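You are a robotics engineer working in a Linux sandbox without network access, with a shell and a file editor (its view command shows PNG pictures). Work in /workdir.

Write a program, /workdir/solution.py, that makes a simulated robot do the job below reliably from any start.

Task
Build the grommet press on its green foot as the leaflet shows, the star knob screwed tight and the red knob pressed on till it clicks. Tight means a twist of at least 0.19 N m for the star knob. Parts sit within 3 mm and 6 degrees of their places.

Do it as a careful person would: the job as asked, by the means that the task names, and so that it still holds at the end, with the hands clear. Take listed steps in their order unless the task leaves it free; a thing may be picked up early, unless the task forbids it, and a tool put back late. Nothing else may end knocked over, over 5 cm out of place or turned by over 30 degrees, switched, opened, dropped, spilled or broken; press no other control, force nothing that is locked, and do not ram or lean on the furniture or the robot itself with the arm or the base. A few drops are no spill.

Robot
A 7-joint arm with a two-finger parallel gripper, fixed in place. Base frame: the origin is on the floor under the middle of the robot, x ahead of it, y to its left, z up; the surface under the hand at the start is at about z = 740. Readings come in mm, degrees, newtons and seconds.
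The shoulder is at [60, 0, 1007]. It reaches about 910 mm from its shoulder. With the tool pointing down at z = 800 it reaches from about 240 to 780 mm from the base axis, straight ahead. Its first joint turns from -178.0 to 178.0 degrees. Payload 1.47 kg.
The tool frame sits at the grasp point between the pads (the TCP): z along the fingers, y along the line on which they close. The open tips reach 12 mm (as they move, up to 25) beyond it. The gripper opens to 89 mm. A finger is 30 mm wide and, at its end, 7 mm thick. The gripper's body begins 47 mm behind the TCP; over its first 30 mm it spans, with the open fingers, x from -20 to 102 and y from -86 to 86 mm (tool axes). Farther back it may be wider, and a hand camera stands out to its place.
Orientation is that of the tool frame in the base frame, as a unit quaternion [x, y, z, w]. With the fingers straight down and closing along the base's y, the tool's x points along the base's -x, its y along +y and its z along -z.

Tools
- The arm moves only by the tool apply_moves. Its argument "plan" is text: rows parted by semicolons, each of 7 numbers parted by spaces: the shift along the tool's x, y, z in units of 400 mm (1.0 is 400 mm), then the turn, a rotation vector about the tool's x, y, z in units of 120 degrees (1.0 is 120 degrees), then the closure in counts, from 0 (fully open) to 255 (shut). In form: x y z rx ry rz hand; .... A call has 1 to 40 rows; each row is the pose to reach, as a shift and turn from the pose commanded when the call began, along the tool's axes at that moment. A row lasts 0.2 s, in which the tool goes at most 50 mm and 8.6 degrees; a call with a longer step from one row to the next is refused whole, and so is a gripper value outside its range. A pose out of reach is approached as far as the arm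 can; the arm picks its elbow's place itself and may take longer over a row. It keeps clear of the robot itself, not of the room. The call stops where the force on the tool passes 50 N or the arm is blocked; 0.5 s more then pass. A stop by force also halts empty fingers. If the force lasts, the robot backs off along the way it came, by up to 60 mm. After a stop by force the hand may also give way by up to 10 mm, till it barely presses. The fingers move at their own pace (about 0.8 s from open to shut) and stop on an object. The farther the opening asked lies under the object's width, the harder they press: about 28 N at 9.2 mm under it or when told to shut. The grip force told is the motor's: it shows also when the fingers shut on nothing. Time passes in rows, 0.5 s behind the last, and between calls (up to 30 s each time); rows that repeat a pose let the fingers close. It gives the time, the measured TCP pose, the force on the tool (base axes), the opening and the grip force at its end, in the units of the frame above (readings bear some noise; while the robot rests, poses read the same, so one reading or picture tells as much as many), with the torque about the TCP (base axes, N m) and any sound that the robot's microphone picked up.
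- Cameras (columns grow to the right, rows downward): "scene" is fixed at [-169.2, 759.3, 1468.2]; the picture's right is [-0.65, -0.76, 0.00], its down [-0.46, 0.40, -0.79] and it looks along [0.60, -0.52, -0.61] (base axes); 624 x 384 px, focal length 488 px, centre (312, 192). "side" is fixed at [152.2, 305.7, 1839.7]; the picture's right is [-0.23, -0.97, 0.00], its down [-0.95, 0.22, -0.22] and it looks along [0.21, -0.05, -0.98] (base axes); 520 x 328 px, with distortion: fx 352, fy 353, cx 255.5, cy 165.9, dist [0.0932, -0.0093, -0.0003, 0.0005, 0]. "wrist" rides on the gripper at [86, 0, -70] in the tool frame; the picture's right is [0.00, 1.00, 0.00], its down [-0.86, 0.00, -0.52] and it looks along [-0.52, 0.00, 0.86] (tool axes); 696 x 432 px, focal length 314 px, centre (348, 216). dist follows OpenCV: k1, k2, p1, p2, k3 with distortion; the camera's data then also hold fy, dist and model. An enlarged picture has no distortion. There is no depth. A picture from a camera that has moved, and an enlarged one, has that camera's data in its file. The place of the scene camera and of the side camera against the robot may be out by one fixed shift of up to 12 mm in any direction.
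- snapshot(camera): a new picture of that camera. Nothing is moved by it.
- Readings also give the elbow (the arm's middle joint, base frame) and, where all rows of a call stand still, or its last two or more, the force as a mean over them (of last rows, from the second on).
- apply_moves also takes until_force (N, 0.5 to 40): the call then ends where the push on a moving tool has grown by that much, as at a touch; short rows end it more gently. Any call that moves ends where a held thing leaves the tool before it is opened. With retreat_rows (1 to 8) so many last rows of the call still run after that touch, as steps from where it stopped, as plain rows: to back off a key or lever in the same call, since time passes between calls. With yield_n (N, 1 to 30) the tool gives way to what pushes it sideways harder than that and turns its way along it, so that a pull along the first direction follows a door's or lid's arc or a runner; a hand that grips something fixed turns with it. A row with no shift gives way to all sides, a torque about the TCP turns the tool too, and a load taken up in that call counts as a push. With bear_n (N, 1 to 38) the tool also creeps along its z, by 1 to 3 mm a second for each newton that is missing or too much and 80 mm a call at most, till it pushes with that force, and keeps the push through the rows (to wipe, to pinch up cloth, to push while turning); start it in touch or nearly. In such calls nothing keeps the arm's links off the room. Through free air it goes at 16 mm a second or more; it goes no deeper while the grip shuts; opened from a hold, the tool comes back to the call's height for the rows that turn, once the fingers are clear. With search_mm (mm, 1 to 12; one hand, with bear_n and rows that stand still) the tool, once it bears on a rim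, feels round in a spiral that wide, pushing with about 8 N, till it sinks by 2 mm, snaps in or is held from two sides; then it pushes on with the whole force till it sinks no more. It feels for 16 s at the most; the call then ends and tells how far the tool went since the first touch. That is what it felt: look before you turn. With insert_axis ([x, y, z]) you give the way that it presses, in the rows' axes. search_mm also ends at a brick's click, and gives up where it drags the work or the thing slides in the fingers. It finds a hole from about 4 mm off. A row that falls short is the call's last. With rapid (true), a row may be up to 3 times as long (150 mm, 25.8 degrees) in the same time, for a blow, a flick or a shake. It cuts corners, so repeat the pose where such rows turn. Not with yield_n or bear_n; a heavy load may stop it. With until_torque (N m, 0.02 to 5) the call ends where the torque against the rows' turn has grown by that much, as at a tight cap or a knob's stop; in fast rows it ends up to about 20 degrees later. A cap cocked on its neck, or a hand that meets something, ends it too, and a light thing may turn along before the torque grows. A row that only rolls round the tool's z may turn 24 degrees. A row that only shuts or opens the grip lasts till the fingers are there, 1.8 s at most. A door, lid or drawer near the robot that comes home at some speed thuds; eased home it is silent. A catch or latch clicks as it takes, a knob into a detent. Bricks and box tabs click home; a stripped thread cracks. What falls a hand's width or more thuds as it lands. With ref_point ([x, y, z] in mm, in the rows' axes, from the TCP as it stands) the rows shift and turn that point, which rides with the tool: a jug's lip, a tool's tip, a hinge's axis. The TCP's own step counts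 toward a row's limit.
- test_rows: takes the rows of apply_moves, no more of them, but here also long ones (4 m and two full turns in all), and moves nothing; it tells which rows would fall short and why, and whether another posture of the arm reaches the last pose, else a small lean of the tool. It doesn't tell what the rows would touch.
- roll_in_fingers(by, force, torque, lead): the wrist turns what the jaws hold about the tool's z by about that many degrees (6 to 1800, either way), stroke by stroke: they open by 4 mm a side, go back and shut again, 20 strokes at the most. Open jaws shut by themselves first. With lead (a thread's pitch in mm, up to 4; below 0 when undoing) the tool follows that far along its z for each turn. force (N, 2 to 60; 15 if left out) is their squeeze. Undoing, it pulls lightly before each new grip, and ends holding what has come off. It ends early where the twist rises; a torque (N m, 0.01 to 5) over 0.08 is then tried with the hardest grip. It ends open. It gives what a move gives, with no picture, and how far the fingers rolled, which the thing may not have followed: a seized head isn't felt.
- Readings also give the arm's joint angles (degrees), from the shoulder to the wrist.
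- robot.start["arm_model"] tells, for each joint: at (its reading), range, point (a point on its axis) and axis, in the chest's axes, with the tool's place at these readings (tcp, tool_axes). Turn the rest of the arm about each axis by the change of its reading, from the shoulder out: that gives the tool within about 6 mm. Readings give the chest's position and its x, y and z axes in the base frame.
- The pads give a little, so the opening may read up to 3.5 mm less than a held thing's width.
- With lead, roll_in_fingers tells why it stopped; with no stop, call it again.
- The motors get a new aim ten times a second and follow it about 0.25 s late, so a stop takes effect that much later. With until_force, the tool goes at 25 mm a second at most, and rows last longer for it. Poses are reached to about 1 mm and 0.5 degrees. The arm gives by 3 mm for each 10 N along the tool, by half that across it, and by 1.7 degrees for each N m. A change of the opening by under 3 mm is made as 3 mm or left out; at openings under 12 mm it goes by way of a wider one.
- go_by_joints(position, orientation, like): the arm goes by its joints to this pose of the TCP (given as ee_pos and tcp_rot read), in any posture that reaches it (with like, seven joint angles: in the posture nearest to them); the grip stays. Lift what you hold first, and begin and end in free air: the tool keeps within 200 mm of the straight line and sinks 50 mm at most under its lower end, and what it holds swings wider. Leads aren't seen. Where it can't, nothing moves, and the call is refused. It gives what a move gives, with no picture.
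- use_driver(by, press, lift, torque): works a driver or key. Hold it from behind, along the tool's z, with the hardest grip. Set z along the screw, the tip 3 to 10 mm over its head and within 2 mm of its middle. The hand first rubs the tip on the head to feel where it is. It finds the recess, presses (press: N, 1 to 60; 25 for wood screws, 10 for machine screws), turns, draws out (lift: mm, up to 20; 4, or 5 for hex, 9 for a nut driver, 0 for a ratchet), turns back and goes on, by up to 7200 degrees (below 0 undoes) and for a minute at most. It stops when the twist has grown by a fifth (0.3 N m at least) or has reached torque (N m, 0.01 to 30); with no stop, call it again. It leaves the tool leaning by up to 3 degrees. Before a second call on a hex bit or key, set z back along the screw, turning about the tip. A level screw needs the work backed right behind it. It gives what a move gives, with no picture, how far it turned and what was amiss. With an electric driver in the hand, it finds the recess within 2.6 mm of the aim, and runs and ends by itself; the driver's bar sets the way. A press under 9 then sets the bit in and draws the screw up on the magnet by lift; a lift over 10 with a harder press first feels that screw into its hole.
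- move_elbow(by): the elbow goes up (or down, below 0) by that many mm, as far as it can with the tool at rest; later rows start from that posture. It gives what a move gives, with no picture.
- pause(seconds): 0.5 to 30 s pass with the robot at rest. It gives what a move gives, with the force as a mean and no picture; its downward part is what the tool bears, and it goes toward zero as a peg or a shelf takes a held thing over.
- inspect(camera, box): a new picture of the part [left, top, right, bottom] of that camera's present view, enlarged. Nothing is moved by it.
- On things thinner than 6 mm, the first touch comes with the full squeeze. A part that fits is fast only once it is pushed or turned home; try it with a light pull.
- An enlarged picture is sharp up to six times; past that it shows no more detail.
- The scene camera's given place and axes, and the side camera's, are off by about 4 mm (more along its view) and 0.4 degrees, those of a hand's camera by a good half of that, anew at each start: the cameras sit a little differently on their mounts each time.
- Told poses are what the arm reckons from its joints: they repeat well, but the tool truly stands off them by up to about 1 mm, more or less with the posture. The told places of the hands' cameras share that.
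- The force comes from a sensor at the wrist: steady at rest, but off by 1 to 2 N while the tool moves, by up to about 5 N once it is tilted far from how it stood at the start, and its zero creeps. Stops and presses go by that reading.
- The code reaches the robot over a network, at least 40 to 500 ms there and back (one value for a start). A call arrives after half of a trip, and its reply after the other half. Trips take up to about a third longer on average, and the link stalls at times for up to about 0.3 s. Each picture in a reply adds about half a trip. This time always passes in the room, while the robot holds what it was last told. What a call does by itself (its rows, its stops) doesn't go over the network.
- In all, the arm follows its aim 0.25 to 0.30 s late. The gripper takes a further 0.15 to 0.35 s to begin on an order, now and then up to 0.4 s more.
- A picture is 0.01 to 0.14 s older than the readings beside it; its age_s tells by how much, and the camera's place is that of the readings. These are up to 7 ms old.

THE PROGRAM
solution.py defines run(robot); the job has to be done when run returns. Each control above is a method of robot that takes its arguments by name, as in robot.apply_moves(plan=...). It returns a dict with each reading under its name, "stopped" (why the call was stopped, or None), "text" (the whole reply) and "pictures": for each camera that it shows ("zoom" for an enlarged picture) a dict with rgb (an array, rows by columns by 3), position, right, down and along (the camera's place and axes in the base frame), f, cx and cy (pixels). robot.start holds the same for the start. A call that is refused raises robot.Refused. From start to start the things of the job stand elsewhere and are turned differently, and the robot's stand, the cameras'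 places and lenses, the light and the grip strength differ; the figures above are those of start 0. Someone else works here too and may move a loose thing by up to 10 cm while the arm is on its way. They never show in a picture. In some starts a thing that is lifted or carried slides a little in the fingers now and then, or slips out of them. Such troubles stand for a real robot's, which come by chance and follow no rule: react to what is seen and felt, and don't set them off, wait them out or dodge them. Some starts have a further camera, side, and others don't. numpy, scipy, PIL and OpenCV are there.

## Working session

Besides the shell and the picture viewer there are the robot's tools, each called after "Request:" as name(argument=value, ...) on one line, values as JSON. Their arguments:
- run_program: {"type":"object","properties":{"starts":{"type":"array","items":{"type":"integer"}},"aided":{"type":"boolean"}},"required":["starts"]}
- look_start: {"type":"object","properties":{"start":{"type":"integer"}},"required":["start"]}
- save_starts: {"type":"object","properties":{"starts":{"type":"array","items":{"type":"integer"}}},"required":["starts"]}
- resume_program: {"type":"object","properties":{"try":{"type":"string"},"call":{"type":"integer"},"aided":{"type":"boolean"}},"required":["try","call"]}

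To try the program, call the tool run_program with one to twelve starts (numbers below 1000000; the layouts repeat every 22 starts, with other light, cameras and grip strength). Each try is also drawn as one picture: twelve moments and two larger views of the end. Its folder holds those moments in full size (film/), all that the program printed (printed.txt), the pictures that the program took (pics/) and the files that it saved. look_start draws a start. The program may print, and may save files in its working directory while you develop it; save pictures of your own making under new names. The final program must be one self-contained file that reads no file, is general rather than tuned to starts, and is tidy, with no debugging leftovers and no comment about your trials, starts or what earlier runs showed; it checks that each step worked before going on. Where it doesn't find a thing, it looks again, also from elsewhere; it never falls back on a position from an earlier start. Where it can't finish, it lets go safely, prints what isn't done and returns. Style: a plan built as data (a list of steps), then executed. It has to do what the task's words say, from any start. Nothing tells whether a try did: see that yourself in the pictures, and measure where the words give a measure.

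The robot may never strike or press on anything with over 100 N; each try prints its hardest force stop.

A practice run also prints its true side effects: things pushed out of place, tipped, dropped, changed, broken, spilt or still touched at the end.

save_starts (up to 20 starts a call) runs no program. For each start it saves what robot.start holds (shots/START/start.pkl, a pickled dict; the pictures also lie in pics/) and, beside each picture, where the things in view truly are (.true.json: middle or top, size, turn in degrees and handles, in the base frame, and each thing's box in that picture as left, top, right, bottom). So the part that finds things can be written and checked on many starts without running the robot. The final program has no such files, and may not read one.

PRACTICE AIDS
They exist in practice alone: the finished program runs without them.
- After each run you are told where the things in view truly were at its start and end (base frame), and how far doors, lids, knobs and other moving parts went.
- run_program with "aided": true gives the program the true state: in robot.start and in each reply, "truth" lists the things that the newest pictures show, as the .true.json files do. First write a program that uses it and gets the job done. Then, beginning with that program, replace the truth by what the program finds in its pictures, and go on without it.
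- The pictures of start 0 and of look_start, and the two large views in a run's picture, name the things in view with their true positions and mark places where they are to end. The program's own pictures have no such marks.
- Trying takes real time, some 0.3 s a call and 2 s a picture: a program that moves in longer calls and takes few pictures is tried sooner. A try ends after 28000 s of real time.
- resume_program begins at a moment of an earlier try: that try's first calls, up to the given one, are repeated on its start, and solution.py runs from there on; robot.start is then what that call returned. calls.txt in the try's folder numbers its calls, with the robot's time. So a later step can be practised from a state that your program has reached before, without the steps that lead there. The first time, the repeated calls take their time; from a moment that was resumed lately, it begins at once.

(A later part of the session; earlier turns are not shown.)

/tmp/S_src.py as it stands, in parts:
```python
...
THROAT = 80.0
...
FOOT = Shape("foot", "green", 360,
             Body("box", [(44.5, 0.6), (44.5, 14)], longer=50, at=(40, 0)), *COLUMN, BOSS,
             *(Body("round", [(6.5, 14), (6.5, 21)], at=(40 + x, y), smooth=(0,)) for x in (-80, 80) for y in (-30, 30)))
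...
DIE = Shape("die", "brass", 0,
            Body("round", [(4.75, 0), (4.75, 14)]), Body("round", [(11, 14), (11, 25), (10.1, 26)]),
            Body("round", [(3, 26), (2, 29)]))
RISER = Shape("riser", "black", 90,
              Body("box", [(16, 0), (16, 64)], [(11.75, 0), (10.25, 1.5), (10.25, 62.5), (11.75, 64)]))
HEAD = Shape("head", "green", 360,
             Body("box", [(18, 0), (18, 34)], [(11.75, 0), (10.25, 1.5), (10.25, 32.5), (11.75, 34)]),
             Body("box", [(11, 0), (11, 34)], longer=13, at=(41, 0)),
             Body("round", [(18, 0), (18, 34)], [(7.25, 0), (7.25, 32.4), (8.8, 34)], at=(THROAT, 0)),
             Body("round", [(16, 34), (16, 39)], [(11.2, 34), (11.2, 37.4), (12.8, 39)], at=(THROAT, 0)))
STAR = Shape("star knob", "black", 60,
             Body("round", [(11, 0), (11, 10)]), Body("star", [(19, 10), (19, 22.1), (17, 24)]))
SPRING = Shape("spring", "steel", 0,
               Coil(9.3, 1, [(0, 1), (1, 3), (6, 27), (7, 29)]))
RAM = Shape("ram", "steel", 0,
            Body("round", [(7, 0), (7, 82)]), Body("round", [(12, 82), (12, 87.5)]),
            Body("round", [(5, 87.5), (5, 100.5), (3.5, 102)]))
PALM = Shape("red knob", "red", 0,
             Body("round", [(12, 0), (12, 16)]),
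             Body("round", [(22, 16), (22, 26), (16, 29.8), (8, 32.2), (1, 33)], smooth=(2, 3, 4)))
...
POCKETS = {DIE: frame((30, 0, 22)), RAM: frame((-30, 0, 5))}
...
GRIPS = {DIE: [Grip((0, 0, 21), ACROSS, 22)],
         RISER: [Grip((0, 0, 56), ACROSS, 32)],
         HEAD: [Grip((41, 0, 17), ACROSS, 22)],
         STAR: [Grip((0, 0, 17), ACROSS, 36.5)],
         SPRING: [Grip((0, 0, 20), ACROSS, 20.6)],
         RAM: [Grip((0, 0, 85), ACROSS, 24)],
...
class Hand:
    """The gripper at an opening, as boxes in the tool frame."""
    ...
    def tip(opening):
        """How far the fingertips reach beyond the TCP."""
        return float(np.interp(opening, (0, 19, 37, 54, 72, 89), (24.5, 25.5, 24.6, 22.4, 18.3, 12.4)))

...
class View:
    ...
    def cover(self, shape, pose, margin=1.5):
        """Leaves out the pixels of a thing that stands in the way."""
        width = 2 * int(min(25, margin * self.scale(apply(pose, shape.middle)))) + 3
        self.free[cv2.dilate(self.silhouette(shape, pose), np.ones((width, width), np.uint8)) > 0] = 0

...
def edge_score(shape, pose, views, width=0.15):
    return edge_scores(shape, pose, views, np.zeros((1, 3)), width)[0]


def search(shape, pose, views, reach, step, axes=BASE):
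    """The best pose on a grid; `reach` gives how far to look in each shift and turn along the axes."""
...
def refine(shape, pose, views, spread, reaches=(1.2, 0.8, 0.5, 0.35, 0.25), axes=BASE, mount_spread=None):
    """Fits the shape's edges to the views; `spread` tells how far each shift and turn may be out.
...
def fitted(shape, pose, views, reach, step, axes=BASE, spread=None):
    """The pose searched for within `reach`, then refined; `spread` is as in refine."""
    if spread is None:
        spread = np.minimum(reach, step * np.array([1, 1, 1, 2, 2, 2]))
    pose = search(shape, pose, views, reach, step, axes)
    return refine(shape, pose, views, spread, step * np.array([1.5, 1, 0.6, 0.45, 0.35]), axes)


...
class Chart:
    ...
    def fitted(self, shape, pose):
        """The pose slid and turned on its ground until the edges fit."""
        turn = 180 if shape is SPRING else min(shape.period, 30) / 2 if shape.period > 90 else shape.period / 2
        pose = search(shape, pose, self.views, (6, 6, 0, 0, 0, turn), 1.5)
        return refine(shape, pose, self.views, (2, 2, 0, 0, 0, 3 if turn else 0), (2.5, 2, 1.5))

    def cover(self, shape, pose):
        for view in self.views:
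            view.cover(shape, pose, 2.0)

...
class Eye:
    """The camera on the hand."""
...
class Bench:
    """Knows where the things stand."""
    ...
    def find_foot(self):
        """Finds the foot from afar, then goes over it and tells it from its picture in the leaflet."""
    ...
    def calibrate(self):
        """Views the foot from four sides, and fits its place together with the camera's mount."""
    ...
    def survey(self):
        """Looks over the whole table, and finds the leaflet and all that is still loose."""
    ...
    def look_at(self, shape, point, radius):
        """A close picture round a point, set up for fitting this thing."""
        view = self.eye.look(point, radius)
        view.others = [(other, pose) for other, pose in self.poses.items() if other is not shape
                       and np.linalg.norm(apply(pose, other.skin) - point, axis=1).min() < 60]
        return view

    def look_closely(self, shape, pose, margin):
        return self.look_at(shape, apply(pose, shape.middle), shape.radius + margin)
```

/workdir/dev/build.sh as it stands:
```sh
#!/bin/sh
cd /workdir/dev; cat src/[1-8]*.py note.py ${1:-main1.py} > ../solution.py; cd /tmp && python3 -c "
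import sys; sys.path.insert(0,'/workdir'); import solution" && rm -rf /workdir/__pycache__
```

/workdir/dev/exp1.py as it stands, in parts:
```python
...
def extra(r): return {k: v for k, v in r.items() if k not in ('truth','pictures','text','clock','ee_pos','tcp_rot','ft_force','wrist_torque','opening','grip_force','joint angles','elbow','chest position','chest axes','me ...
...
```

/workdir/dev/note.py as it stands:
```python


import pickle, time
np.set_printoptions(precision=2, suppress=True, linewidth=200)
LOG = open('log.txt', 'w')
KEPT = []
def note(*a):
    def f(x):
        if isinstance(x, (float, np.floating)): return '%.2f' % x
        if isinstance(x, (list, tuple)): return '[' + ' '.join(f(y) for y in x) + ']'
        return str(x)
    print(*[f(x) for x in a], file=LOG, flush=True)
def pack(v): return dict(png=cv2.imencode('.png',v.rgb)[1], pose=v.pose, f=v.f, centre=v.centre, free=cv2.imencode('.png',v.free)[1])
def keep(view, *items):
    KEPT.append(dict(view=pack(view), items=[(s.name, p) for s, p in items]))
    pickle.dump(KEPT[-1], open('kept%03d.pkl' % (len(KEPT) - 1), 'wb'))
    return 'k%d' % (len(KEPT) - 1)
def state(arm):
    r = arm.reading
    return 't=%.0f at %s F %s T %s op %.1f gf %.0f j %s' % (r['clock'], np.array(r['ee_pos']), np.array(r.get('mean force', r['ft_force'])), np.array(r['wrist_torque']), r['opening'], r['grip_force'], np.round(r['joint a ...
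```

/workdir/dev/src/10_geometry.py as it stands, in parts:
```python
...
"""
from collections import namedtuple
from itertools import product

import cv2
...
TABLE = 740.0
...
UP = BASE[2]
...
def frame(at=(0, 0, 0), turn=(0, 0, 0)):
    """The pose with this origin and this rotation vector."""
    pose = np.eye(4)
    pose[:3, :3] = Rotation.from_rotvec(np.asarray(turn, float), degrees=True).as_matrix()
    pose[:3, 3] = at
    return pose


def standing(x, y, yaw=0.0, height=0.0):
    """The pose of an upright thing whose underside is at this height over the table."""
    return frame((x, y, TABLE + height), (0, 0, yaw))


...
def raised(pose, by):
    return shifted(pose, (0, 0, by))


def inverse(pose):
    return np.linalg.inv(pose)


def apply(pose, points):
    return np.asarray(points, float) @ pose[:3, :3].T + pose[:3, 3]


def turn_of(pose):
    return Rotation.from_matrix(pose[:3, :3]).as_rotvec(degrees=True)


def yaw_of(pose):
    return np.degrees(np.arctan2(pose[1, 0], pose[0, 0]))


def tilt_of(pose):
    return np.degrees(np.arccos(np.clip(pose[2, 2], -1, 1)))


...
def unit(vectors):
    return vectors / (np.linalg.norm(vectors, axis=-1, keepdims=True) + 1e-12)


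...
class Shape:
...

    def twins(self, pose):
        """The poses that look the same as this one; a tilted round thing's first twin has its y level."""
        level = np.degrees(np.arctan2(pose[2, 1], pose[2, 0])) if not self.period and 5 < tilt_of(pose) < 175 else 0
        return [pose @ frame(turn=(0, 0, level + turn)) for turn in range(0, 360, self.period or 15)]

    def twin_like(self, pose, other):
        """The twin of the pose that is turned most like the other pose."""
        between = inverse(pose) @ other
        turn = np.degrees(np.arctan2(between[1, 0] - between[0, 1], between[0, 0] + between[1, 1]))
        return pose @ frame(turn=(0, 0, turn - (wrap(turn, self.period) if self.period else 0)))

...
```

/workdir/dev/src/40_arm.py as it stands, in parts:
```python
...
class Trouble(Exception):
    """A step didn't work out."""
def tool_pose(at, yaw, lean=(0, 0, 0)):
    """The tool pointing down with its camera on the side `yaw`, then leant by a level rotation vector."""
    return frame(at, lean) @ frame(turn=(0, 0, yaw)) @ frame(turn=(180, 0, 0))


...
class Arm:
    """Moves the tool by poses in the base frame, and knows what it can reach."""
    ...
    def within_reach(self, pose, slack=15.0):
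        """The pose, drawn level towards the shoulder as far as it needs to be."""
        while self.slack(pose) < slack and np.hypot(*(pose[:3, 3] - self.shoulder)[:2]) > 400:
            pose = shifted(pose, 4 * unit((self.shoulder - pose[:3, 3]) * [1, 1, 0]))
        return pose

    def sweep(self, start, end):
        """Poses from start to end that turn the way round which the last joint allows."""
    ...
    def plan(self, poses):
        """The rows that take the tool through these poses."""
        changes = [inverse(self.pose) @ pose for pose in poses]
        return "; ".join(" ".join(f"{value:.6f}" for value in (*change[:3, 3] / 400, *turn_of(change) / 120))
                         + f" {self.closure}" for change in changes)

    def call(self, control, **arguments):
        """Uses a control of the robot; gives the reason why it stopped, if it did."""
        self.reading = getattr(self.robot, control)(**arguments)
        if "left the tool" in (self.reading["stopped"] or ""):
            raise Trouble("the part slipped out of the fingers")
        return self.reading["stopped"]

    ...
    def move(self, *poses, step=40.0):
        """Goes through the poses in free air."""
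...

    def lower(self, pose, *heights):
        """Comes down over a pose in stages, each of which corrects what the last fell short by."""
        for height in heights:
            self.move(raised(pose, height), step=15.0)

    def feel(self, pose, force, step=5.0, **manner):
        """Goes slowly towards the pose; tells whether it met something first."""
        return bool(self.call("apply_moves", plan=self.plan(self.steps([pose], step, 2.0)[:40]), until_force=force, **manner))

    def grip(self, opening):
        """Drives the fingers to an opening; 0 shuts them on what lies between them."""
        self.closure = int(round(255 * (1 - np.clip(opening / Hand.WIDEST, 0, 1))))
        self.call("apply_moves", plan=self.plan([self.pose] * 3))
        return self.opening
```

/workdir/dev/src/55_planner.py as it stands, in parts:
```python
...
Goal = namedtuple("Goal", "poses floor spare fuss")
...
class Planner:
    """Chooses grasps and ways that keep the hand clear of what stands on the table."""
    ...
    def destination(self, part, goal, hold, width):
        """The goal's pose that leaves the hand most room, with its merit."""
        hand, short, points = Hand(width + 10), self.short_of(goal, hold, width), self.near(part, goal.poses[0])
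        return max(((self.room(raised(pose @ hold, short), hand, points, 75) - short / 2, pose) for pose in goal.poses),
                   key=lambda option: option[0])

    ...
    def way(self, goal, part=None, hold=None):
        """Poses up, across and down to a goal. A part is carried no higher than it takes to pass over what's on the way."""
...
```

```bash
cd /workdir; cut -c1-420 runs/013_start2/log.txt
```

```text
[[-175.00 175.00] [-116.00 118.00] [-175.00 175.00] [-3.00 181.00] [-175.00 175.00] [-95.00 178.00] [-175.00 175.00]] 246.78 76.03 648.76 [  60.    -0.1 1006.9]
start [ 379. -351. 1073.] roll -132.21 [-47  -1   0 100   0  80 132] elbow [  92.  -35. 1301.] t 0.00
home [ 450.  150. 1080.] roll -1.14 [ 19 -12   2 111   0  81   1] elbow [  53.   -1. 1305.] t 3.40
clock: 3.4
ee_pos: [450.0, 150.4, 1079.9]
tcp_rot: [0.985, 0.173, -0.003, 0.0]
ft_force: [0.3, 0.3, -0.1]
wrist_torque: [-0.04, 0.05, 0.0]
opening: 88.7
grip_force: 0.2
joint angles: [19.2, -11.6, 1.6, 110.6, 0.4, 81.2, 0.8]
elbow: [53.0, -0.8, 1305.0]
chest position: [0.0, -0.1, 1006.9]
chest axes: [[1.0, 0.0, 0.0], [0.0, 1.0, 0.0], [0.0, 0.0, 1.0]]
swept [ 450.  150. 1080.] roll 140.22 [  31  -12   -9  111   -2   81 -139] elbow [  55.  -12. 1304.] t 8.40
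swept [ 450.  150. 1080.] roll -139.80 [  8 -12  12 111   3  81 138] elbow [  48.    9. 1304.] t 18.30
swept [420. 100. 930.] roll 0.11 [ 20 -16  -4 140  -1  56   1] elbow [  33.  -14. 1303.] t 23.10
swept [420. 100. 930.] roll 150.26 [  41  -17  -24  140   -8   56 -143] elbow [  42.  -44. 1301.] t 28.40
swept [420.  99. 930.] roll -150.17 [  2 -16  13 140   4  56 147] elbow [  26.   11. 1302.] t 38.70
swept [600.   0. 930.] roll 0.05 [ -4  15   5 104  -2  61   1] elbow [ 188.   -5. 1276.] t 43.90
swept [400. 401. 930.] roll 59.79 [ 20  14  32 108  -9  60 -53] elbow [ 159.   67. 1280.] t 49.40
swept [ 400. -200.  931.] roll -60.19 [-34 -12   4 136   1  56  60] elbow [  53.    9. 1304.] t 57.30
swept [ 451.  151. 1079.] roll 0.16 [ -3 -12  21 110   4  81  -4] elbow [  47.   19. 1304.] t 62.10
home [ 450.  150. 1080.] roll -1.20 [ 20 -12   1 111   0  81   1] elbow [  51.   -2. 1305.] t 63.40
350 55 cam up -150:ok/218 -120:ok/238 -90:ok/163 -60:ok/67 -30:X/-36 0:X/-102 30:X/-36 60:ok/67 90:ok/163 120:ok/238 150:ok/218
350 -35 cam down -150:ok/-8 -120:ok/61 -90:ok/132 -60:ok/191 -30:ok/228 0:ok/241 30:ok/228 60:ok/191 90:ok/132 120:ok/61 150:ok/-8
450 55 cam up -150:ok/121 -120:ok/183 -90:ok/249 -60:ok/147 -30:ok/47 0:ok/-2 30:ok/47 60:ok/147 90:ok/249 120:ok/183 150:ok/121
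450 -35 cam down -150:ok/86 -120:ok/151 -90:ok/224 -60:ok/241 -30:ok/195 0:ok/179 30:ok/195 60:ok/241 90:ok/224 120:ok/151 150:ok/86
550 55 cam up -150:ok/23 -120:ok/90 -90:ok/185 -60:ok/236 -30:ok/140 0:ok/97 30:ok/140 60:ok/236 90:ok/185 120:ok/90 150:ok/23
550 -35 cam down -150:ok/184 -120:ok/246 -90:ok/213 -60:ok/144 -30:ok/96 0:ok/79 30:ok/96 60:ok/144 90:ok/213 120:ok/246 150:ok/184
650 55 cam up -150:X/-74 -120:X/-4 -90:ok/93 -60:ok/194 -30:ok/237 0:ok/197 30:ok/237 60:ok/194 90:ok/93 120:X/-4 150:X/-74
650 -35 cam down -150:ok/239 -120:ok/188 -90:ok/116 -60:ok/47 -30:X/-2 0:X/-20 30:ok/-2 60:ok/47 90:ok/116 120:ok/188 150:ok/239
750 55 cam up -150:X/-173 -120:X/-100 -90:ok/0 -60:ok/100 -30:ok/167 0:ok/178 30:ok/167 60:ok/100 90:ok/0 120:X/-100 150:X/-173
750 -35 cam down -150:ok/140 -120:ok/90 -90:ok/19 -60:X/-51 -30:X/-102 0:X/-120 30:X/-102 60:X/-51 90:ok/19 120:ok/90 150:ok/140
```

```bash
cd /workdir/dev; python3 - <<'EOF'
import re
p='src/10_geometry.py'; s=open(p).read()
s=s.replace("from collections import namedtuple\n","from collections import namedtuple\nfrom copy import copy\n")
s=s.replace('''    def twins(self, pose):''','''    def about(self, point):
        """The same shape, to be turned about this point of it when it is fitted to pictures."""
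        shape = copy(self)
        shape.middle = np.asarray(point, float)
        return shape

    def twins(self, pose):''')
open(p,'w').write(s)
p='src/40_arm.py'; s=open(p).read()
s=s.replace('''    def lower(self, pose, *heights):''','''    def untwist(self):
        """Brings the elbow back over the arm if it has wandered aside; the tool has to be high up."""
        if abs(self.reading["joint angles"][2]) > 35:
            bearing = self.bearing(self.pose[:3, 3])
            pose = tool_pose(apply(standing(*self.shoulder[:2], bearing), (420, 0, 340)), bearing)
            self.move(*self.sweep(self.pose, pose))
            self.call("go_by_joints", position=pose[:3, 3].tolist(), like=[bearing, 0, 0, 100, 0, 90, 0],
                      orientation=Rotation.from_matrix(pose[:3, :3]).as_quat().tolist())

    def lower(self, pose, *heights):''')
open(p,'w').write(s)
EOF
cat > src/60_build.py <<'EOF'


# ---------------------------------------------------------------- picking and fitting

# `at`: the part's place on the thing that takes it; `depth`: how far it slides in; `left`: how much of that
# is left to `finish`; `push`: the force to slide it with; `floor`: how far down the seated part the fingers may reach.
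Step = namedtuple("Step", "part onto at depth left push floor finish")


class Builder:
    """Picks the parts and fits them."""

    HOVER = 24.0

    def __init__(self, robot):
        self.arm = Arm(robot)
        self.eye = Eye(self.arm)
        self.bench = Bench(self.arm, self.eye)
        self.planner = Planner(self.arm, self.bench)
        self.poses = self.bench.poses
        self.part = self.hold = None

    @property
    def held(self):
        """The pose of the part in the hand."""
        return self.arm.pose @ inverse(self.hold)

    def travel(self, goal):
        self.arm.move(*self.planner.way(goal, self.part, self.hold), step=25.0 if self.part else 45.0)

    def seat(self, step):
        seat = self.poses[step.onto] @ frame(step.at)
        return Goal(step.part.twins(seat), seat[2, 3] + step.floor, 0.0, 0.5)

    def measure(self, part, reach):
        """Corrects the pose of a resting part from a close picture."""
        pose = self.poses[part]
        view = self.bench.look_closely(part, pose, reach + 5)
        turn = 0 if not part.period and part is not SPRING and tilt_of(pose) < 5 else 1.5 * reach
        if part is SPRING and reach > 3:
            pose = max((search(part, pose @ frame(turn=(0, 0, spin)), [view], (reach, reach, 0, 0, 0, 0), 0.7)
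                        for spin in range(0, 360, 20)), key=lambda pose: edge_score(part, pose, [view], 0.3))
        pose = fitted(part, pose, [view], (reach, reach, 0, 0, 0, turn), 0.7, spread=(0.7, 0.7, 0.3, 0, 0, min(turn, 3)))
        score = edge_score(part, pose, [view])
        note("measure", part.name, pose[:3, 3], yaw_of(pose), "moved", (pose - self.poses[part])[:3, 3], "score", score, keep(view, (part, pose)))
        if score < 0.45:
            raise Trouble(f"the {part.name} isn't where it was seen")
        self.poses[part] = pose
        return pose

    def pick(self, part, grasp):
        arm = self.arm
        rise = self.planner.rise(part, grasp.pose, grasp.pose @ grasp.hold)
        self.travel(raised(grasp.pose @ grasp.hold, rise))
        arm.grip(grasp.opening)
        tool = part.twin_like(self.measure(part, 7), grasp.pose) @ grasp.hold
        arm.lower(tool, rise - 9, rise - 18)
        if arm.feel(tool, 5):
            raise Trouble(f"the fingers met something beside the {part.name}")
        pose = self.measure(part, 2)
        width = arm.grip(0)
        miss = inverse(part.twin_like(pose, grasp.pose) @ grasp.hold) @ arm.pose
        note("width", width, "miss", miss[:3, 3], turn_of(miss), state(arm))
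        if abs(width - grasp.width) > 3:
            raise Trouble(f"the fingers didn't close on the {part.name}")
        self.part = part
        self.hold = (inverse(pose) @ part.twin_like(pose, grasp.pose) @ grasp.hold
                     @ frame(miss[:3, 3] * [1, 0, 1], turn_of(miss) * [0, 1, 0]))
        if arm.feel(raised(arm.pose, 8 + (36 - POCKETS[part][2, 3] if part in POCKETS else 0)), 25):
            raise Trouble(f"the {part.name} didn't come free")

    def check_hold(self):
        """Measures how the part sits in the fingers, where it may have slid down and swung."""
        part, pose, tool = self.part, self.held, self.arm.pose
        view = self.bench.look_closely(part, raised(pose, -3), 10)
        view.others = []
        across = unit(tool[:3, 1] * [1, 1, 0])
        axes = np.column_stack([np.cross(across, UP), across, UP])
        shape = part.about(apply(self.hold, (0, 0, Hand.tip(self.arm.opening) - 6)))
        spread = (0.2, 0.3, 0.7, 0.3, 1.5, 0.5 if part.period else 0)
        found = [fitted(shape, pose, [view], (0, 0, 1.5, 0, 0, 0), 0.5, axes, spread),
                 fitted(shape, raised(pose, -5), [view], (0, 0, 8, 0, 9, 0), 0.6, axes, spread),
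                 fitted(shape, raised(pose, -5), [view], (5, 0, 8, 0, 15, 0), 0.8, axes, spread)]
        scores = [edge_score(part, pose, [view]) for pose in found]
        best = found[np.argmax(scores - np.array([0, 0.02, 0.08]))]
        note("in hand", part.name, [np.append((apply(p, shape.middle) - apply(pose, shape.middle)) @ axes, turn_of(p @ inverse(pose)) @ across) for p in found], scores, keep(view, (part, best)))
        if max(scores) < 0.45:
            raise Trouble(f"the {part.name} sits askew in the fingers")
        self.hold = inverse(best) @ tool

    def check_target(self, step, seat):
        """The seat, corrected by a picture of the thing that takes the part."""
        onto, pose = step.onto, self.poses[step.onto]
        self.poses[self.part] = self.held
        view = self.bench.look_at(onto, seat[:3, 3] + min(step.depth, 60) * UP, 70 if onto is FOOT else 50)
        view.cover(self.part, self.held)
        found = refine(onto, pose, [view], (0.7, 0.7, 0.4, 0, 0, 0.4 if onto.period else 0))
        score = edge_score(onto, found, [view])
        note("target", onto.name, (found @ inverse(pose) @ seat - seat)[:3, 3], yaw_of(found) - yaw_of(pose), score, keep(view, (onto, found)))
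        return found @ inverse(pose) @ seat if score > 0.45 else seat

    def bring(self, step):
        """Carries the part over its seat and lines it up there; gives the seat."""
        seat = self.planner.destination(step.part, self.seat(step), self.hold, self.arm.opening)[1]
        self.travel(raised(seat @ self.hold, step.depth + self.HOVER))
        self.check_hold()
        seat = self.check_target(step, seat)
        self.arm.lower(seat @ self.hold, step.depth + 14, step.depth + 5)
        note("over", (inverse(seat) @ self.held)[:3, 3], state(self.arm))
        return seat

    def gap(self, seat):
        return (self.held - seat)[2, 3]

    def insert(self, step, seat):
        """Slides the part down to its seat, feeling round for the way where it catches on a rim."""
        arm = self.arm
        for attempt in range(4):
            before = self.gap(seat)
            arm.feel(raised(arm.pose if attempt else seat @ self.hold, step.left - 4 - (before if attempt else 0)), step.push)
            gap = inverse(seat) @ self.held
            note("inserted", gap[:3, 3], turn_of(gap), state(arm), (arm.reading["stopped"] or "")[:40], arm.reading.get("sound"))
            if self.gap(seat) < step.left + 2.5:
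                return
            if before - self.gap(seat) < 2:
                arm.call("apply_moves", plan=arm.plan([arm.pose] * 3), bear_n=10, search_mm=4,
                         insert_axis=(-UP @ arm.pose[:3, :3]).tolist())
                note("searched", (inverse(seat) @ self.held)[:3, 3], arm.reading["stopped"])
        raise Trouble(f"the {step.part.name} didn't go on")

    def release(self, width):
        part, pose = self.part, self.held
        self.arm.grip(width + 12)
        self.part = self.hold = None
        self.arm.feel(raised(self.arm.pose, self.planner.rise(part, pose, self.arm.pose)), 8)

    def check_seat(self, step, seat):
        part = step.part
        view = self.bench.look_closely(part, seat, 12)
        pose = part.twin_like(seat, self.poses[part])
        spins = range(0, 360, 20) if part is SPRING else range(0, 60, 5) if part is STAR else [0]
        pose = max((search(part, seat @ frame((0, 0, 4), (0, 0, spin)), [view], (0.7, 0.7, 8, 0, 0, 0), 0.7) for spin in spins),
                   key=lambda pose: edge_score(part, pose, [view], 0.3))
        pose = refine(part, pose, [view], (0.4, 0.4, 0.7, 0.3, 0.3, 2 if part.period or part is SPRING else 0))
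        note("seated", part.name, (inverse(seat) @ pose)[:3, 3], turn_of(inverse(seat) @ pose), edge_score(part, pose, [view]), keep(view, (part, pose)))
        self.poses[part] = pose

    def fit(self, step):
        part = step.part
        grasp = self.planner.grasp(part, GRIPS[part][:1], self.seat(step))
        if grasp is None:
            raise Trouble(f"there's no room to take the {part.name}")
        self.pick(part, grasp)
        seat = self.bring(step)
        self.insert(step, seat)
        self.poses[part] = seat
        if step.finish:
            step.finish(self, step)
        self.release(grasp.width)
        self.check_seat(step, seat)
        self.bench.built.append(part)

    def screw(self, step):
        for _ in range(4):
            stopped = self.arm.call("roll_in_fingers", by=1440, force=20, torque=0.3, lead=1.5)
            note("screw", state(self.arm), extra(self.arm.reading))
            if stopped:
                break

    def click(self, step):
        top = self.arm.pose
        for force in (15, 25, 32, 39):
            self.arm.feel(raised(top, -40), force)
            note("click", force, self.gap(self.poses[PALM]), state(self.arm), extra(self.arm.reading))
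        self.arm.move(raised(top, -step.left), step=5.0)
        note("back", self.gap(self.poses[PALM]), state(self.arm), extra(self.arm.reading))


PLAN = (Step(DIE, FOOT, (THROAT, 0, 18), 14, 0, 16, 15.8, None),
        Step(RISER, FOOT, (0, 0, 16), 114, 0, 14, 48, None),
        Step(HEAD, FOOT, (0, 0, 80), 50, 0, 12, 6, None),
        Step(STAR, FOOT, (0, 0, 114), 16, 9, 10, 6, Builder.screw),
        Step(SPRING, HEAD, (THROAT, 0, 34), 5, 0, 6, 8, None),
        Step(RAM, HEAD, (THROAT, 0, -18), 82, 0, 10, 60, None),
        Step(PALM, RAM, (0, 0, 87.5), 14.5, 3, 4, 4, Builder.click))
EOF
cat > main1.py <<'EOF'
def run(robot):
    b = Builder(robot); arm = b.arm
    b.bench.find_foot(); b.bench.calibrate(); b.bench.survey()
    for step in PLAN:
        arm.move(arm.within_reach(raised(arm.pose, max(0, TABLE + 220 - arm.pose[2, 3])))); arm.untwist()
        note('==', step.part.name, state(arm))
        try: b.fit(step)
        except Trouble as e:
            note('TROUBLE', e, state(arm)); return
    arm.move(arm.within_reach(raised(arm.pose, 100)))
EOF
./build.sh main1.py
```

```text
(no output)
```

Request:
run_program(starts=[2,8,9,10], aided=true)

```text
start 2: the program crashed; ended at 266 s after 102 calls; force stops 0; side effects: none; picture: runs/014_start2/film.png
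truly, at the start (base frame, mm): brass die middle [612.0, -132.0, 776.0], turned -110.0 degrees; square riser middle [294.0, -248.0, 772.0], turned -59.0 degrees; press head middle [453.0, -375.0, 759.0], turned 39.0 degrees; return spring middle [546.0, -17.0, 755.0], turned 91.0 degrees; steel ram middle [633.0, -75.0, 796.0], turned -110.0 degrees; star knob middle [269.0, -425.0, 752.0], turned -74.0 degrees; palm knob middle [589.0, -230.0, 757.0], turned -171.0 degrees; leaflet middle [658.0, -373.0, 873.0], turned -135.0 degrees; light switch rocker middle [767.0, -413.0, 1193.0], turned to 7.0 degrees (shut -7.0, open 7.0)
truly, at the end (base frame, mm): brass die middle [523.0, -212.0, 772.0], turned -136.0 degrees; square riser middle [467.0, -269.0, 788.0], turned -45.0 degrees; press head middle [495.0, -241.0, 839.0], turned -135.0 degrees; return spring middle [546.0, -17.0, 755.0], turned 91.0 degrees; steel ram middle [633.0, -75.0, 796.0], turned -110.0 degrees; star knob middle [467.0, -269.0, 871.0], turned -5.0 degrees; palm knob middle [589.0, -230.0, 757.0], turned -171.0 degrees; leaflet middle [658.0, -373.0, 873.0], turned -135.0 degrees; die holder middle [623.0, -104.0, 758.0], turned -110.0 degrees
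truly, parts that move: light switch rocker turns from -7 (shut) to 7 (open) degrees: 7 at the start, 7 to 7 on the way, 7 at the end
Traceback (most recent call last):
  File "solution.py", line 1296, in run
    try: b.fit(step)
         ~~~~~^^^^^^
  File "solution.py", line 1242, in fit
    step.finish(self, step)
    ~~~~~~~~~~~^^^^^^^^^^^^
  File "solution.py", line 1250, in screw
    note("screw", state(self.arm), extra(self.arm.reading))
                                   ^^^^^
NameError: name 'extra' is not defined

start 8: the program crashed; ended at 287 s after 96 calls; force stops 0; side effects: none; picture: runs/014_start8/film.png
truly, at the start (base frame, mm): brass die middle [549.0, 282.0, 776.0], turned -113.0 degrees; square riser middle [516.0, -284.0, 772.0], turned 18.0 degrees; press head middle [518.0, -100.0, 759.0], turned -1.0 degrees; return spring middle [461.0, 206.0, 755.0], turned -161.0 degrees; steel ram middle [572.0, 338.0, 796.0], turned -113.0 degrees; star knob middle [462.0, -198.0, 752.0], turned -27.0 degrees; palm knob middle [389.0, 173.0, 756.0], turned -28.0 degrees; die holder middle [561.0, 310.0, 758.0], turned -113.0 degrees
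truly, at the end (base frame, mm): brass die middle [520.0, 120.0, 772.0], turned -90.0 degrees; square riser middle [520.0, 40.0, 788.0], turned 90.0 degrees; press head middle [520.0, 80.0, 839.0], turned -90.0 degrees; return spring middle [461.0, 206.0, 755.0], turned -161.0 degrees; steel ram middle [572.0, 338.0, 796.0], turned -113.0 degrees; star knob middle [520.0, 40.0, 871.0], turned 30.0 degrees; palm knob middle [389.0, 173.0, 756.0], turned -28.0 degrees; leaflet middle [729.0, 130.0, 873.0], turned -89.0 degrees; die holder middle [561.0, 310.0, 758.0], turned -113.0 degrees
truly, parts that move: light switch rocker turns from -7 (shut) to 7 (open) degrees: 7 at the start, 7 to 7 on the way, 7 at the end
Traceback (most recent call last):
  File "solution.py", line 1296, in run
    try: b.fit(step)
         ~~~~~^^^^^^
  File "solution.py", line 1242, in fit
    step.finish(self, step)
    ~~~~~~~~~~~^^^^^^^^^^^^
  File "solution.py", line 1250, in screw
    note("screw", state(self.arm), extra(self.arm.reading))
                                   ^^^^^
NameError: name 'extra' is not defined

start 9: the program crashed; ended at 255 s after 96 calls; force stops 0; side effects: none; picture: runs/014_start9/film.png
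truly, at the start (base frame, mm): brass die middle [636.0, 271.0, 776.0], turned -63.0 degrees; square riser middle [479.0, 8.0, 772.0], turned 119.0 degrees; press head middle [623.0, -148.0, 759.0], turned -142.0 degrees; return spring middle [493.0, 265.0, 755.0], turned -71.0 degrees; steel ram middle [609.0, 325.0, 796.0], turned -63.0 degrees; star knob middle [517.0, -128.0, 752.0], turned -125.0 degrees; palm knob middle [460.0, 103.0, 756.0], turned -125.0 degrees
truly, at the end (base frame, mm): brass die middle [570.0, 170.0, 772.0], turned 31.0 degrees; square riser middle [570.0, 90.0, 788.0], turned -180.0 degrees; press head middle [570.0, 130.0, 839.0], turned -90.0 degrees; return spring middle [493.0, 265.0, 755.0], turned -71.0 degrees; steel ram middle [609.0, 325.0, 796.0], turned -63.0 degrees; star knob middle [570.0, 90.0, 871.0], turned -91.0 degrees; palm knob middle [460.0, 103.0, 756.0], turned -125.0 degrees; leaflet middle [794.0, 180.0, 873.0], turned -90.0 degrees; die holder middle [622.0, 298.0, 758.0], turned -63.0 degrees
Traceback (most recent call last):
  File "solution.py", line 1296, in run
    try: b.fit(step)
         ~~~~~^^^^^^
  File "solution.py", line 1242, in fit
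    step.finish(self, step)
    ~~~~~~~~~~~^^^^^^^^^^^^
  File "solution.py", line 1250, in screw
    note("screw", state(self.arm), extra(self.arm.reading))
                                   ^^^^^
NameError: name 'extra' is not defined

start 10: the program crashed; ended at 246 s after 97 calls; force stops 0; side effects: none; picture: runs/014_start10/film.png
truly, at the start (base frame, mm): brass die middle [596.0, 317.0, 776.0], turned -62.0 degrees; square riser middle [526.0, 154.0, 772.0], turned 1.0 degrees; press head middle [665.0, -10.0, 759.0], turned -150.0 degrees; return spring middle [709.0, 149.0, 755.0], turned -35.0 degrees; steel ram middle [568.0, 370.0, 796.0], turned -62.0 degrees; star knob middle [478.0, -23.0, 752.0], turned -7.0 degrees; palm knob middle [710.0, 222.0, 756.0], turned 1.0 degrees
truly, at the end (base frame, mm): brass die middle [620.0, 171.0, 772.0], turned -90.0 degrees; square riser middle [620.0, 90.0, 788.0], turned 0.0 degrees; press head middle [620.0, 130.0, 839.0], turned -90.0 degrees; return spring middle [709.0, 149.0, 755.0], turned -35.0 degrees; steel ram middle [568.0, 370.0, 796.0], turned -62.0 degrees; star knob middle [620.0, 90.0, 871.0], turned 6.0 degrees; palm knob middle [710.0, 222.0, 756.0], turned 1.0 degrees; leaflet middle [844.0, 180.0, 873.0], turned -90.0 degrees; die holder middle [582.0, 344.0, 758.0], turned -62.0 degrees
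truly, parts that move: light switch rocker turns from -7 (shut) to 7 (open) degrees: 7 at the start, 7 to 7 on the way, 7 at the end
Traceback (most recent call last):
  File "solution.py", line 1296, in run
    try: b.fit(step)
         ~~~~~^^^^^^
  File "solution.py", line 1242, in fit
    step.finish(self, step)
    ~~~~~~~~~~~^^^^^^^^^^^^
  File "solution.py", line 1250, in screw
    note("screw", state(self.arm), extra(self.arm.reading))
                                   ^^^^^
NameError: name 'extra' is not defined
```

```bash
cd /workdir/dev; grep -q "def extra" note.py || grep "^def extra" exp1.py >> note.py; ./build.sh main1.py; cd ..; for s in 2 8 9 10; do echo "--- $s"; grep -E "^(==|in hand|target|over|inserted|searched|seated|TROUBLE)" runs/014_start$s/log.txt | cut -c1-215; done
```

```text
--- 2
== die t=55 at [ 332.2 -220.2 1078.6] F [0.18 0.33 0.15] T [-0.04  0.02  0.  ] op 88.7 gf 0 j [-61 -26  17 122   8  83 143]
in hand die [[ 0.    0.29 -0.93 -0.2 ] [-0.01  0.27 -0.91 -0.19] [ 1.58  0.07 -2.81  4.33]] [0.84 0.83 0.53] k2
target foot [ 0.14 -0.09 -0.01] -0.02 0.75 k3
over [ 0.18  0.42 19.3 ] t=81 at [ 523.7 -212.8  819.2] F [ 0.1  0.5 -0.7] T [-0.07  0.01  0.  ] op 21.8 gf 28 j [-51  21  27 118 -14  43 -31]
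inserted [ 0.34  0.12 11.1 ] [-0.13 -0.11  0.09] t=82 at [ 523.6 -212.5  811. ] F [ 0.   0.4 -0.5] T [-0.02  0.01  0.  ] op 21.8 gf 28 j [-50  22  26 118 -15  42 -30] stopped in row 5: the force on the tool  None
inserted [ 0.27  0.33 11.2 ] [-0.13 -0.11 -0.02] t=84 at [ 523.8 -212.6  811.1] F [ 0.   0.4 -0.7] T [-0.02  0.01 -0.01] op 21.8 gf 27 j [-50  22  26 118 -14  42 -30] stopped in row 4: the force on the tool  None
searched [ 0.19 -0.09 -1.67] stopped in row 3: it sank and bears again, or is held from two sides; the commanded pose is now the measured one
inserted [-0.02  0.4  -1.67] [1.42 1.15 0.09] t=93 at [ 522.6 -212.3  798.2] F [-0.7  0.5  3.7] T [0.02 0.11 0.01] op 21.8 gf 28 j [-50  23  25 121 -15  38 -30]  None
seated die [ 0.05 -0.03  0.37] [0.01 0.02 0.  ] 0.83 k4
== riser t=99 at [ 522.1 -212.5  959.7] F [ 0.1 -0.1 -0.2] T [0.01 0.01 0.  ] op 34.3 gf 0 j [-52   7  28 111  -3  61 -38]
in hand riser [[ 0.05  0.02  0.05 -0.19] [ 0.05  0.01  0.04 -0.18] [ 1.63 -0.06 -1.34 -0.68]] [0.65 0.66 0.56] k7
target foot [-0.03  0.34 -0.12] -0.04 0.70 k8
over [  0.33  -0.22 118.64] t=120 at [ 468.1 -268.5  947.8] F [ 0.   0.1 -0.6] T [-0.02  0.    0.  ] op 32.0 gf 28 j [-59   6  26 114  -3  62  14]
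inserted [-0.59 -0.37 -0.06] [ 0.07 -0.15 -0.29] t=126 at [ 466.9 -269.3  829.1] F [-3.   0.8  7.9] T [0.28 0.24 0.07] op 32.0 gf 28 j [-59  16  26 123 -10  44  19]  None
seated riser [-0.07 -0.78  0.79] [ 0.05  0.01 -0.12] 0.84 k9
== head t=132 at [ 467.1 -267.6  959.8] F [ 0.2  0.  -0.3] T [ 0.    0.04 -0.01] op 43.9 gf 0 j [-59   4  27 113  -2  63  13]
in hand head [[-0.09 -0.23  0.3   0.22] [ 0.03 -0.32  0.48  0.89] [ 2.39 -0.2  -1.68 -0.76]] [0.49 0.58 0.57] k12
target foot [ 0.02 -0.08  0.1 ] -0.00 0.85 k13
over [ 0.16 -0.07 54.12] t=162 at [ 496.6 -239.8  905.4] F [ 0.1 -0.1 -2.7] T [0.01 0.01 0.  ] op 22.1 gf 27 j [-47   9  19 117  -2  54 108]
inserted [-0.75  0.07 30.37] [ 0.    0.53 -0.18] t=164 at [ 496.  -239.9  881.1] F [ 0.1  0.3 -2.3] T [-0.04  0.01 -0.01] op 22.1 gf 28 j [-46  11  18 118  -4  51 109] stopped in row 8: the force on the tool  None
inserted [-0.67  0.18 29.68] [ 0.08  0.13 -0.07] t=165 at [ 495.8 -239.9  880.7] F [-0.8  1.  -1.8] T [ 0.21  0.36 -0.17] op 22.1 gf 28 j [-46  11  18 118  -4  50 108] stopped in row 3: the force on the tool  None
searched [-1.07  0.73  0.24] stopped in row 3: it sank and bears again, or is held from two sides; the commanded pose is now the measured one
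inserted [-1.    0.38  0.24] [ 0.11  0.49 -0.33] t=170 at [ 495.7 -240.   851. ] F [-3.1  1.8  6.1] T [0.06 0.35 0.01] op 22.1 gf 28 j [-45  14  16 120  -5  46 110]  None
seated head [ 0.94 -0.21 -1.88] [-0.02  0.18  0.12] 0.66 k14
== star knob t=176 at [ 495.6 -240.4  960.2] F [ 0.   0.  -0.4] T [0.01 0.   0.  ] op 34.3 gf 0 j [-44   6  16 111  -2  63 107]
in hand star knob [[-0.01 -0.15 -0.12  0.03] [ 0.   -0.15 -0.14  0.02] [-2.39 -0.07  1.78  2.38]] [0.75 0.75 0.68] k17
target foot [-0.31  0.14  0.18] -0.01 0.67 k18
over [-0.43 -0.11 21.47] t=200 at [ 467.1 -269.3  905.7] F [ 0.1  0.3 -0.2] T [-0.03  0.02 -0.01] op 36.0 gf 28 j [-49   8  16 119  -3  54 -17]
inserted [ 0.04 -0.18  8.57] [ 0.09 -0.07  0.1 ] t=201 at [ 467.1 -268.9  892.8] F [-0.4  0.1  1.3] T [ 0.07  0.05 -0.01] op 36.0 gf 28 j [-49   9  16 119  -3  52 -16] stopped in row 4: the force on the tool  None
--- 8
== die t=65 at [ 389.7  180.2 1079.5] F [-0.33 -0.27 -0.16] T [ 0.04 -0.06  0.  ] op 88.8 gf 0 j [  51  -21  -18  119   -6   82 -110]
in hand die [[ 0.01 -0.34  0.04  0.05] [ 0.02 -0.33  0.    0.08] [ 3.19 -0.05 -3.46  4.4 ]] [0.75 0.74 0.40] k2
target foot [0.01 0.02 0.01] -0.04 0.67 k3
over [ 0.24 -0.27 18.5 ] t=91 at [518.8 118.8 817.4] F [-0.5 -0.2 -0.5] T [ 0.03 -0.08  0.  ] op 21.6 gf 28 j [ 39  15 -25 127  11  40 -53]
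inserted [-0.36  0.41 -0.11] [-0.05 -0.03 -0.03] t=93 at [519.5 119.7 798.8] F [-4.5 -1.5  7.9] T [-0.03 -0.02  0.02] op 21.6 gf 28 j [ 39  18 -24 127  12  38 -54]  None
seated die [ 0.05  0.1  -0.36] [-0.    0.01  0.  ] 0.83 k4
== riser t=101 at [518.8 119.6 959.6] F [-0.3  0.1 -0.3] T [-0.01 -0.05  0.  ] op 34.4 gf 0 j [ 40   2 -25 116   1  62 -46]
in hand riser [[ 0.02  0.27  0.46 -0.4 ] [ 0.01  0.26  0.45 -0.44] [ 0.8   0.33 -0.14  0.13]] [0.76 0.76 0.82] k7
target foot [-0.32 -0.14 -0.05] -0.03 0.60 k8
over [ -0.02   0.21 119.16] t=130 at [519.1  40.  948.1] F [-0.3 -0.2 -0.4] T [ 0.04 -0.07  0.01] op 32.0 gf 27 j [ 36  -1 -31 121  -1  59   5]
inserted [ 0.23 -0.64  0.36] [ 0.37 -0.15  0.01] t=136 at [520.1  40.1 829.3] F [-2.7 -1.2 10.3] T [ 0.1   0.29 -0.08] op 32.0 gf 27 j [ 38  12 -34 129  10  41  -3]  None
seated riser [ 0.55 -0.44  0.26] [ 0.07 -0.03 -0.09] 0.77 k9
== head t=144 at [519.1  39.5 959.7] F [-0.1 -0.3 -0.3] T [ 0.06 -0.03 -0.01] op 44.0 gf 0 j [ 39  -2 -34 120  -1  61   6]
in hand head [[ 0.05  0.27 -0.15 -0.3 ] [ 0.05  0.24 -0.15 -0.29] [-1.6   0.26  1.21  0.93]] [0.44 0.44 0.47] k12
target foot [-0.07 -0.15 -0.03] 0.01 0.78 k13
over [ 0.34  0.23 54.89] t=172 at [518.9  81.5 906.2] F [-0.3 -0.3 -2.4] T [ 0.05 -0.06  0.  ] op 22.0 gf 28 j [ 41   4 -32 123   2  53  98]
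inserted [ 0.26 -0.58 -0.28] [0.11 0.19 0.11] t=175 at [519.8  81.6 850.8] F [-0.2 -0.3 -2.1] T [ 0.06 -0.02  0.  ] op 22.0 gf 28 j [ 45  11 -36 127   8  45  94] stopped in row 12: the force on the tool None
seated head [ 0.68 -0.2  -1.42] [ 0.05  0.3  -0.11] 0.60 k14
== star knob t=189 at [ 473.2   73.2 1080.1] F [-0.2 -0.2  0.2] T [ 0.04 -0.04  0.01] op 34.4 gf 0 j [ 10 -12   0 111   0  81   0]
in hand star knob [[-0.01 -0.22 -0.03 -0.05] [ 0.   -0.19 -0.08 -0.  ] [ 0.8  -0.12 -0.84 -0.3 ]] [0.64 0.63 0.60] k17
target foot [-0.15  0.09 -0.02] -0.06 0.60 k18
over [ 0.57  0.27 20.86] t=218 at [517.8  40.  905.6] F [-0.3 -0.5 -0.2] T [ 0.08 -0.04  0.01] op 36.0 gf 28 j [  5   2   0 125   0  53 -25]
inserted [ 0.07 -0.63  9.26] [-0.21  0.2  -0.08] t=220 at [518.7  39.5 894. ] F [-0.2 -0.4  1.5] T [0.05 0.01 0.  ] op 36.0 gf 28 j [  5   3   0 126   0  51 -25] stopped in row 4: the force on the tool  None
--- 9
== die t=63 at [ 419.2  218.4 1080.2] F [ 0.2 -0.2  0. ] T [0.03 0.03 0.01] op 88.8 gf 0 j [ 31 -12   0 111   0  81   0]
in hand die [[ 0.02 -0.09  0.43  0.22] [ 0.03 -0.09  0.44  0.17] [ 3.17 -0.1  -2.86  4.31]] [0.77 0.77 0.61] k2
target foot [ 0.26 -0.06 -0.05] -0.01 0.71 k3
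over [-0.31 -0.37 18.83] t=88 at [570.  169.  817.1] F [ 0.3 -0.1 -0.4] T [0.   0.04 0.  ] op 21.5 gf 28 j [ 10  24  10 112  -6  44 -37]
inserted [0.72 0.32 0.73] [-0.05 -0.06  0.32] t=89 at [570.7 170.  799. ] F [-3.2 -1.3  7.8] T [-0.02  0.06 -0.02] op 21.5 gf 28 j [ 10  26  10 112  -6  42 -38]  None
seated die [-0.46 -0.49 -0.79] [-0.02 -0.   -0.  ] 0.87 k4
== riser t=96 at [570.5 169.5 960.6] F [0.4 0.  0.2] T [0.   0.05 0.  ] op 34.4 gf 0 j [  8  13  11 102  -3  65 -40]
in hand riser [[-0.02  0.34 -0.08  0.02] [-0.01  0.33 -0.09  0.02] [-0.01  0.31 -0.1   0.02]] [0.86 0.86 0.86] k7
target foot [ 0.3  -0.33 -0.05] -0.02 0.65 k8
over [ -0.09   0.24 118.53] t=117 at [571.   89.6 947.8] F [ 0.2 -0.1 -0.3] T [0.02 0.02 0.  ] op 31.8 gf 28 j [  6  10   4 108  -1  62  10]
inserted [ 0.06 -0.2  -0.47] [-0.14  0.04 -0.01] t=123 at [571.3  89.9 828.8] F [-4.5 -0.2  8.3] T [-0.1   0.24 -0.05] op 31.8 gf 28 j [  6  20   4 116  -2  44  11]  None
seated riser [ 0.11 -0.52  0.29] [-0.02  0.02  0.07] 0.80 k9
== head t=129 at [571.7  89.4 960.7] F [ 0.3 -0.2 -0.1] T [0.02 0.04 0.  ] op 44.0 gf 0 j [  6  10   4 106  -1  64  10]
in hand head [[ 0.08 -0.03  0.23  0.2 ] [ 0.08 -0.03  0.23  0.2 ] [ 0.05 -0.02  0.27  0.22]] [0.68 0.68 0.68] k12
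target foot [ 0. -0.  0.] 0.00 0.00 k13
over [-0.16  0.35 54.68] t=153 at [569.7 130.9 905.4] F [ 0.4  0.1 -2.5] T [0.   0.06 0.  ] op 21.8 gf 28 j [  0  15  16 110  -5  56 -72]
inserted [ 0.14 -0.17 -0.32] [ 0.32  0.07 -0.17] t=156 at [570.6 131.2 850.4] F [-1.6 -0.3  5.3] T [-0.21  0.25 -0.04] op 21.8 gf 28 j [  0  20  15 112  -7  49 -70]  None
seated head [-0.03 -0.18 -0.62] [0.05 0.24 0.  ] 0.66 k14
== star knob t=163 at [570.4 130.8 960.1] F [ 0.3 -0.1  0. ] T [0.02 0.04 0.  ] op 34.4 gf 0 j [ -1  12  17 104  -4  65 -73]
in hand star knob [[-0.   -0.18 -0.06 -0.03] [ 0.01 -0.17 -0.08 -0.05] [-0.79 -0.14  0.57  0.42]] [0.74 0.74 0.74] k17
target foot [ 0.31  0.14 -0.01] 0.06 0.64 k18
over [-0.43  0.15 20.79] t=187 at [570.2  89.1 905.7] F [ 0.3  0.  -0.3] T [0.   0.04 0.  ] op 35.9 gf 28 j [  0  13  10 112  -2  56 -19]
inserted [ 0.55 -0.02  9.39] [ 0.15  0.03 -0.21] t=188 at [570.5  90.3 894.3] F [ 0.3 -0.1  0.6] T [-0.01  0.02  0.01] op 35.9 gf 28 j [  0  14  10 112  -3  54 -18] stopped in row 4: the force on the tool  None
--- 10
== die t=61 at [ 429.9  198.4 1079.5] F [-0.2 -0.2  0. ] T [ 0.03 -0.02 -0.01] op 88.9 gf 0 j [ 30 -12  -2 111   0  81   0]
in hand die [[-0.02 -0.26  0.46 -0.41] [-0.01 -0.25  0.45 -0.36] [-0.02 -0.23  0.47 -0.28]] [0.82 0.82 0.81] k2
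target foot [ 0.44 -0.78  0.33] -0.09 0.74 k3
over [ 0.27  0.18 18.81] t=82 at [620.3 169.5 817.5] F [-0.3 -0.3 -0.6] T [ 0.05 -0.03  0.01] op 21.4 gf 28 j [ 19  32  -3  99   2  49 -44]
inserted [ 0.4   0.39 11.8 ] [-0.1  -0.05 -0.21] t=84 at [620.4 169.4 810.5] F [-0.2 -0.2 -0.6] T [ 0.03 -0.02  0.01] op 21.4 gf 28 j [ 19  32  -2  99   2  48 -44] stopped in row 5: the force on the tool  None
inserted [0.3  0.43 0.2 ] [-0.06  0.11  0.3 ] t=85 at [620.4 169.4 798.9] F [-3.7 -1.8  6.2] T [0.03 0.   0.  ] op 21.4 gf 28 j [ 19  34  -2 100   2  47 -45]  None
seated die [-0.09 -0.06 -0.1 ] [ 0.02 -0.    0.  ] 0.85 k4
== riser t=91 at [619.9 169.7 960.2] F [-0.3  0.  -0.5] T [ 0.01 -0.03  0.  ] op 34.3 gf 0 j [ 18  22  -2  88   1  69 -44]
in hand riser [[-0.02 -0.16  0.13  0.46] [-0.   -0.14  0.1   0.45] [-0.   -0.13  0.09  0.43]] [0.78 0.78 0.78] k7
target foot [0.4  0.13 0.21] -0.09 0.67 k8
over [  0.82  -0.12 118.83] t=111 at [620.   91.2 947.4] F [ 0.  -0.3 -0.7] T [0.08 0.   0.01] op 32.0 gf 28 j [ 20  21 -13  94   5  67   6]
inserted [-0.88 -0.25  0.23] [-0.34 -0.03  0.07] t=117 at [619.4  89.5 828.8] F [-7.1 -2.2  8.1] T [0.04 0.08 0.03] op 32.0 gf 28 j [ 19  28 -12 103   7  50   4]  None
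seated riser [-0.08 -0.5   1.65] [ 0.03 -0.06 -0.16] 0.84 k9
== head t=122 at [619.5  89.9 960.3] F [-0.2 -0.1 -0.1] T [ 0.02 -0.03  0.  ] op 44.1 gf 0 j [ 20  20 -12  93   4  68   6]
in hand head [[-0.11 -0.1  -0.33 -0.36] [-0.14 -0.1  -0.34 -0.39] [-0.91 -0.1   0.35  0.03]] [0.68 0.68 0.72] k12
target foot [-0.  0.  0.] 0.00 0.00 k13
over [ 0.43 -0.49 54.69] t=144 at [619.7 130.7 905.9] F [ 0.  -0.4 -2.6] T [0.08 0.03 0.01] op 21.8 gf 28 j [ 10  23   4  97  -1  60 -76]
inserted [-1.53 -0.82  0.72] [-0.01  0.24 -0.06] t=147 at [620.  129.  851.6] F [-1.5 -2.7  6. ] T [-0.15  0.13 -0.03] op 21.8 gf 28 j [ 10  27   3 100  -2  53 -76]  None
seated head [-0.13 -0.33  0.42] [ 0.    0.18 -0.16] 0.68 k14
== star knob t=154 at [618.7 129.9 960.9] F [ 0.  -0.3  0. ] T [0.05 0.01 0.  ] op 34.3 gf 0 j [ 10  20   4  92  -2  68 -76]
in hand star knob [[ 0.   -0.03 -0.43 -0.04] [-0.01 -0.07 -0.32 -2.56] [-1.63 -0.06  1.19 -0.11]] [0.44 0.49 0.55] k17
target foot [ 0.   -0.32  0.13] 0.16 0.66 k18
over [ 0.05  0.65 20.92] t=174 at [617.5  89.6 906.1] F [-0.1  0.1 -0.3] T [-0.02 -0.01  0.  ] op 35.9 gf 28 j [  8  19   2 103   0  55 -21]
inserted [-1.4  -0.06  8.92] [-0.08  0.13  0.15] t=176 at [618.3  88.3 894.1] F [-4.8 -2.4  6.8] T [-0.03  0.1   0.02] op 35.9 gf 28 j [  8  21   2 103   0  54 -22]  None
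```

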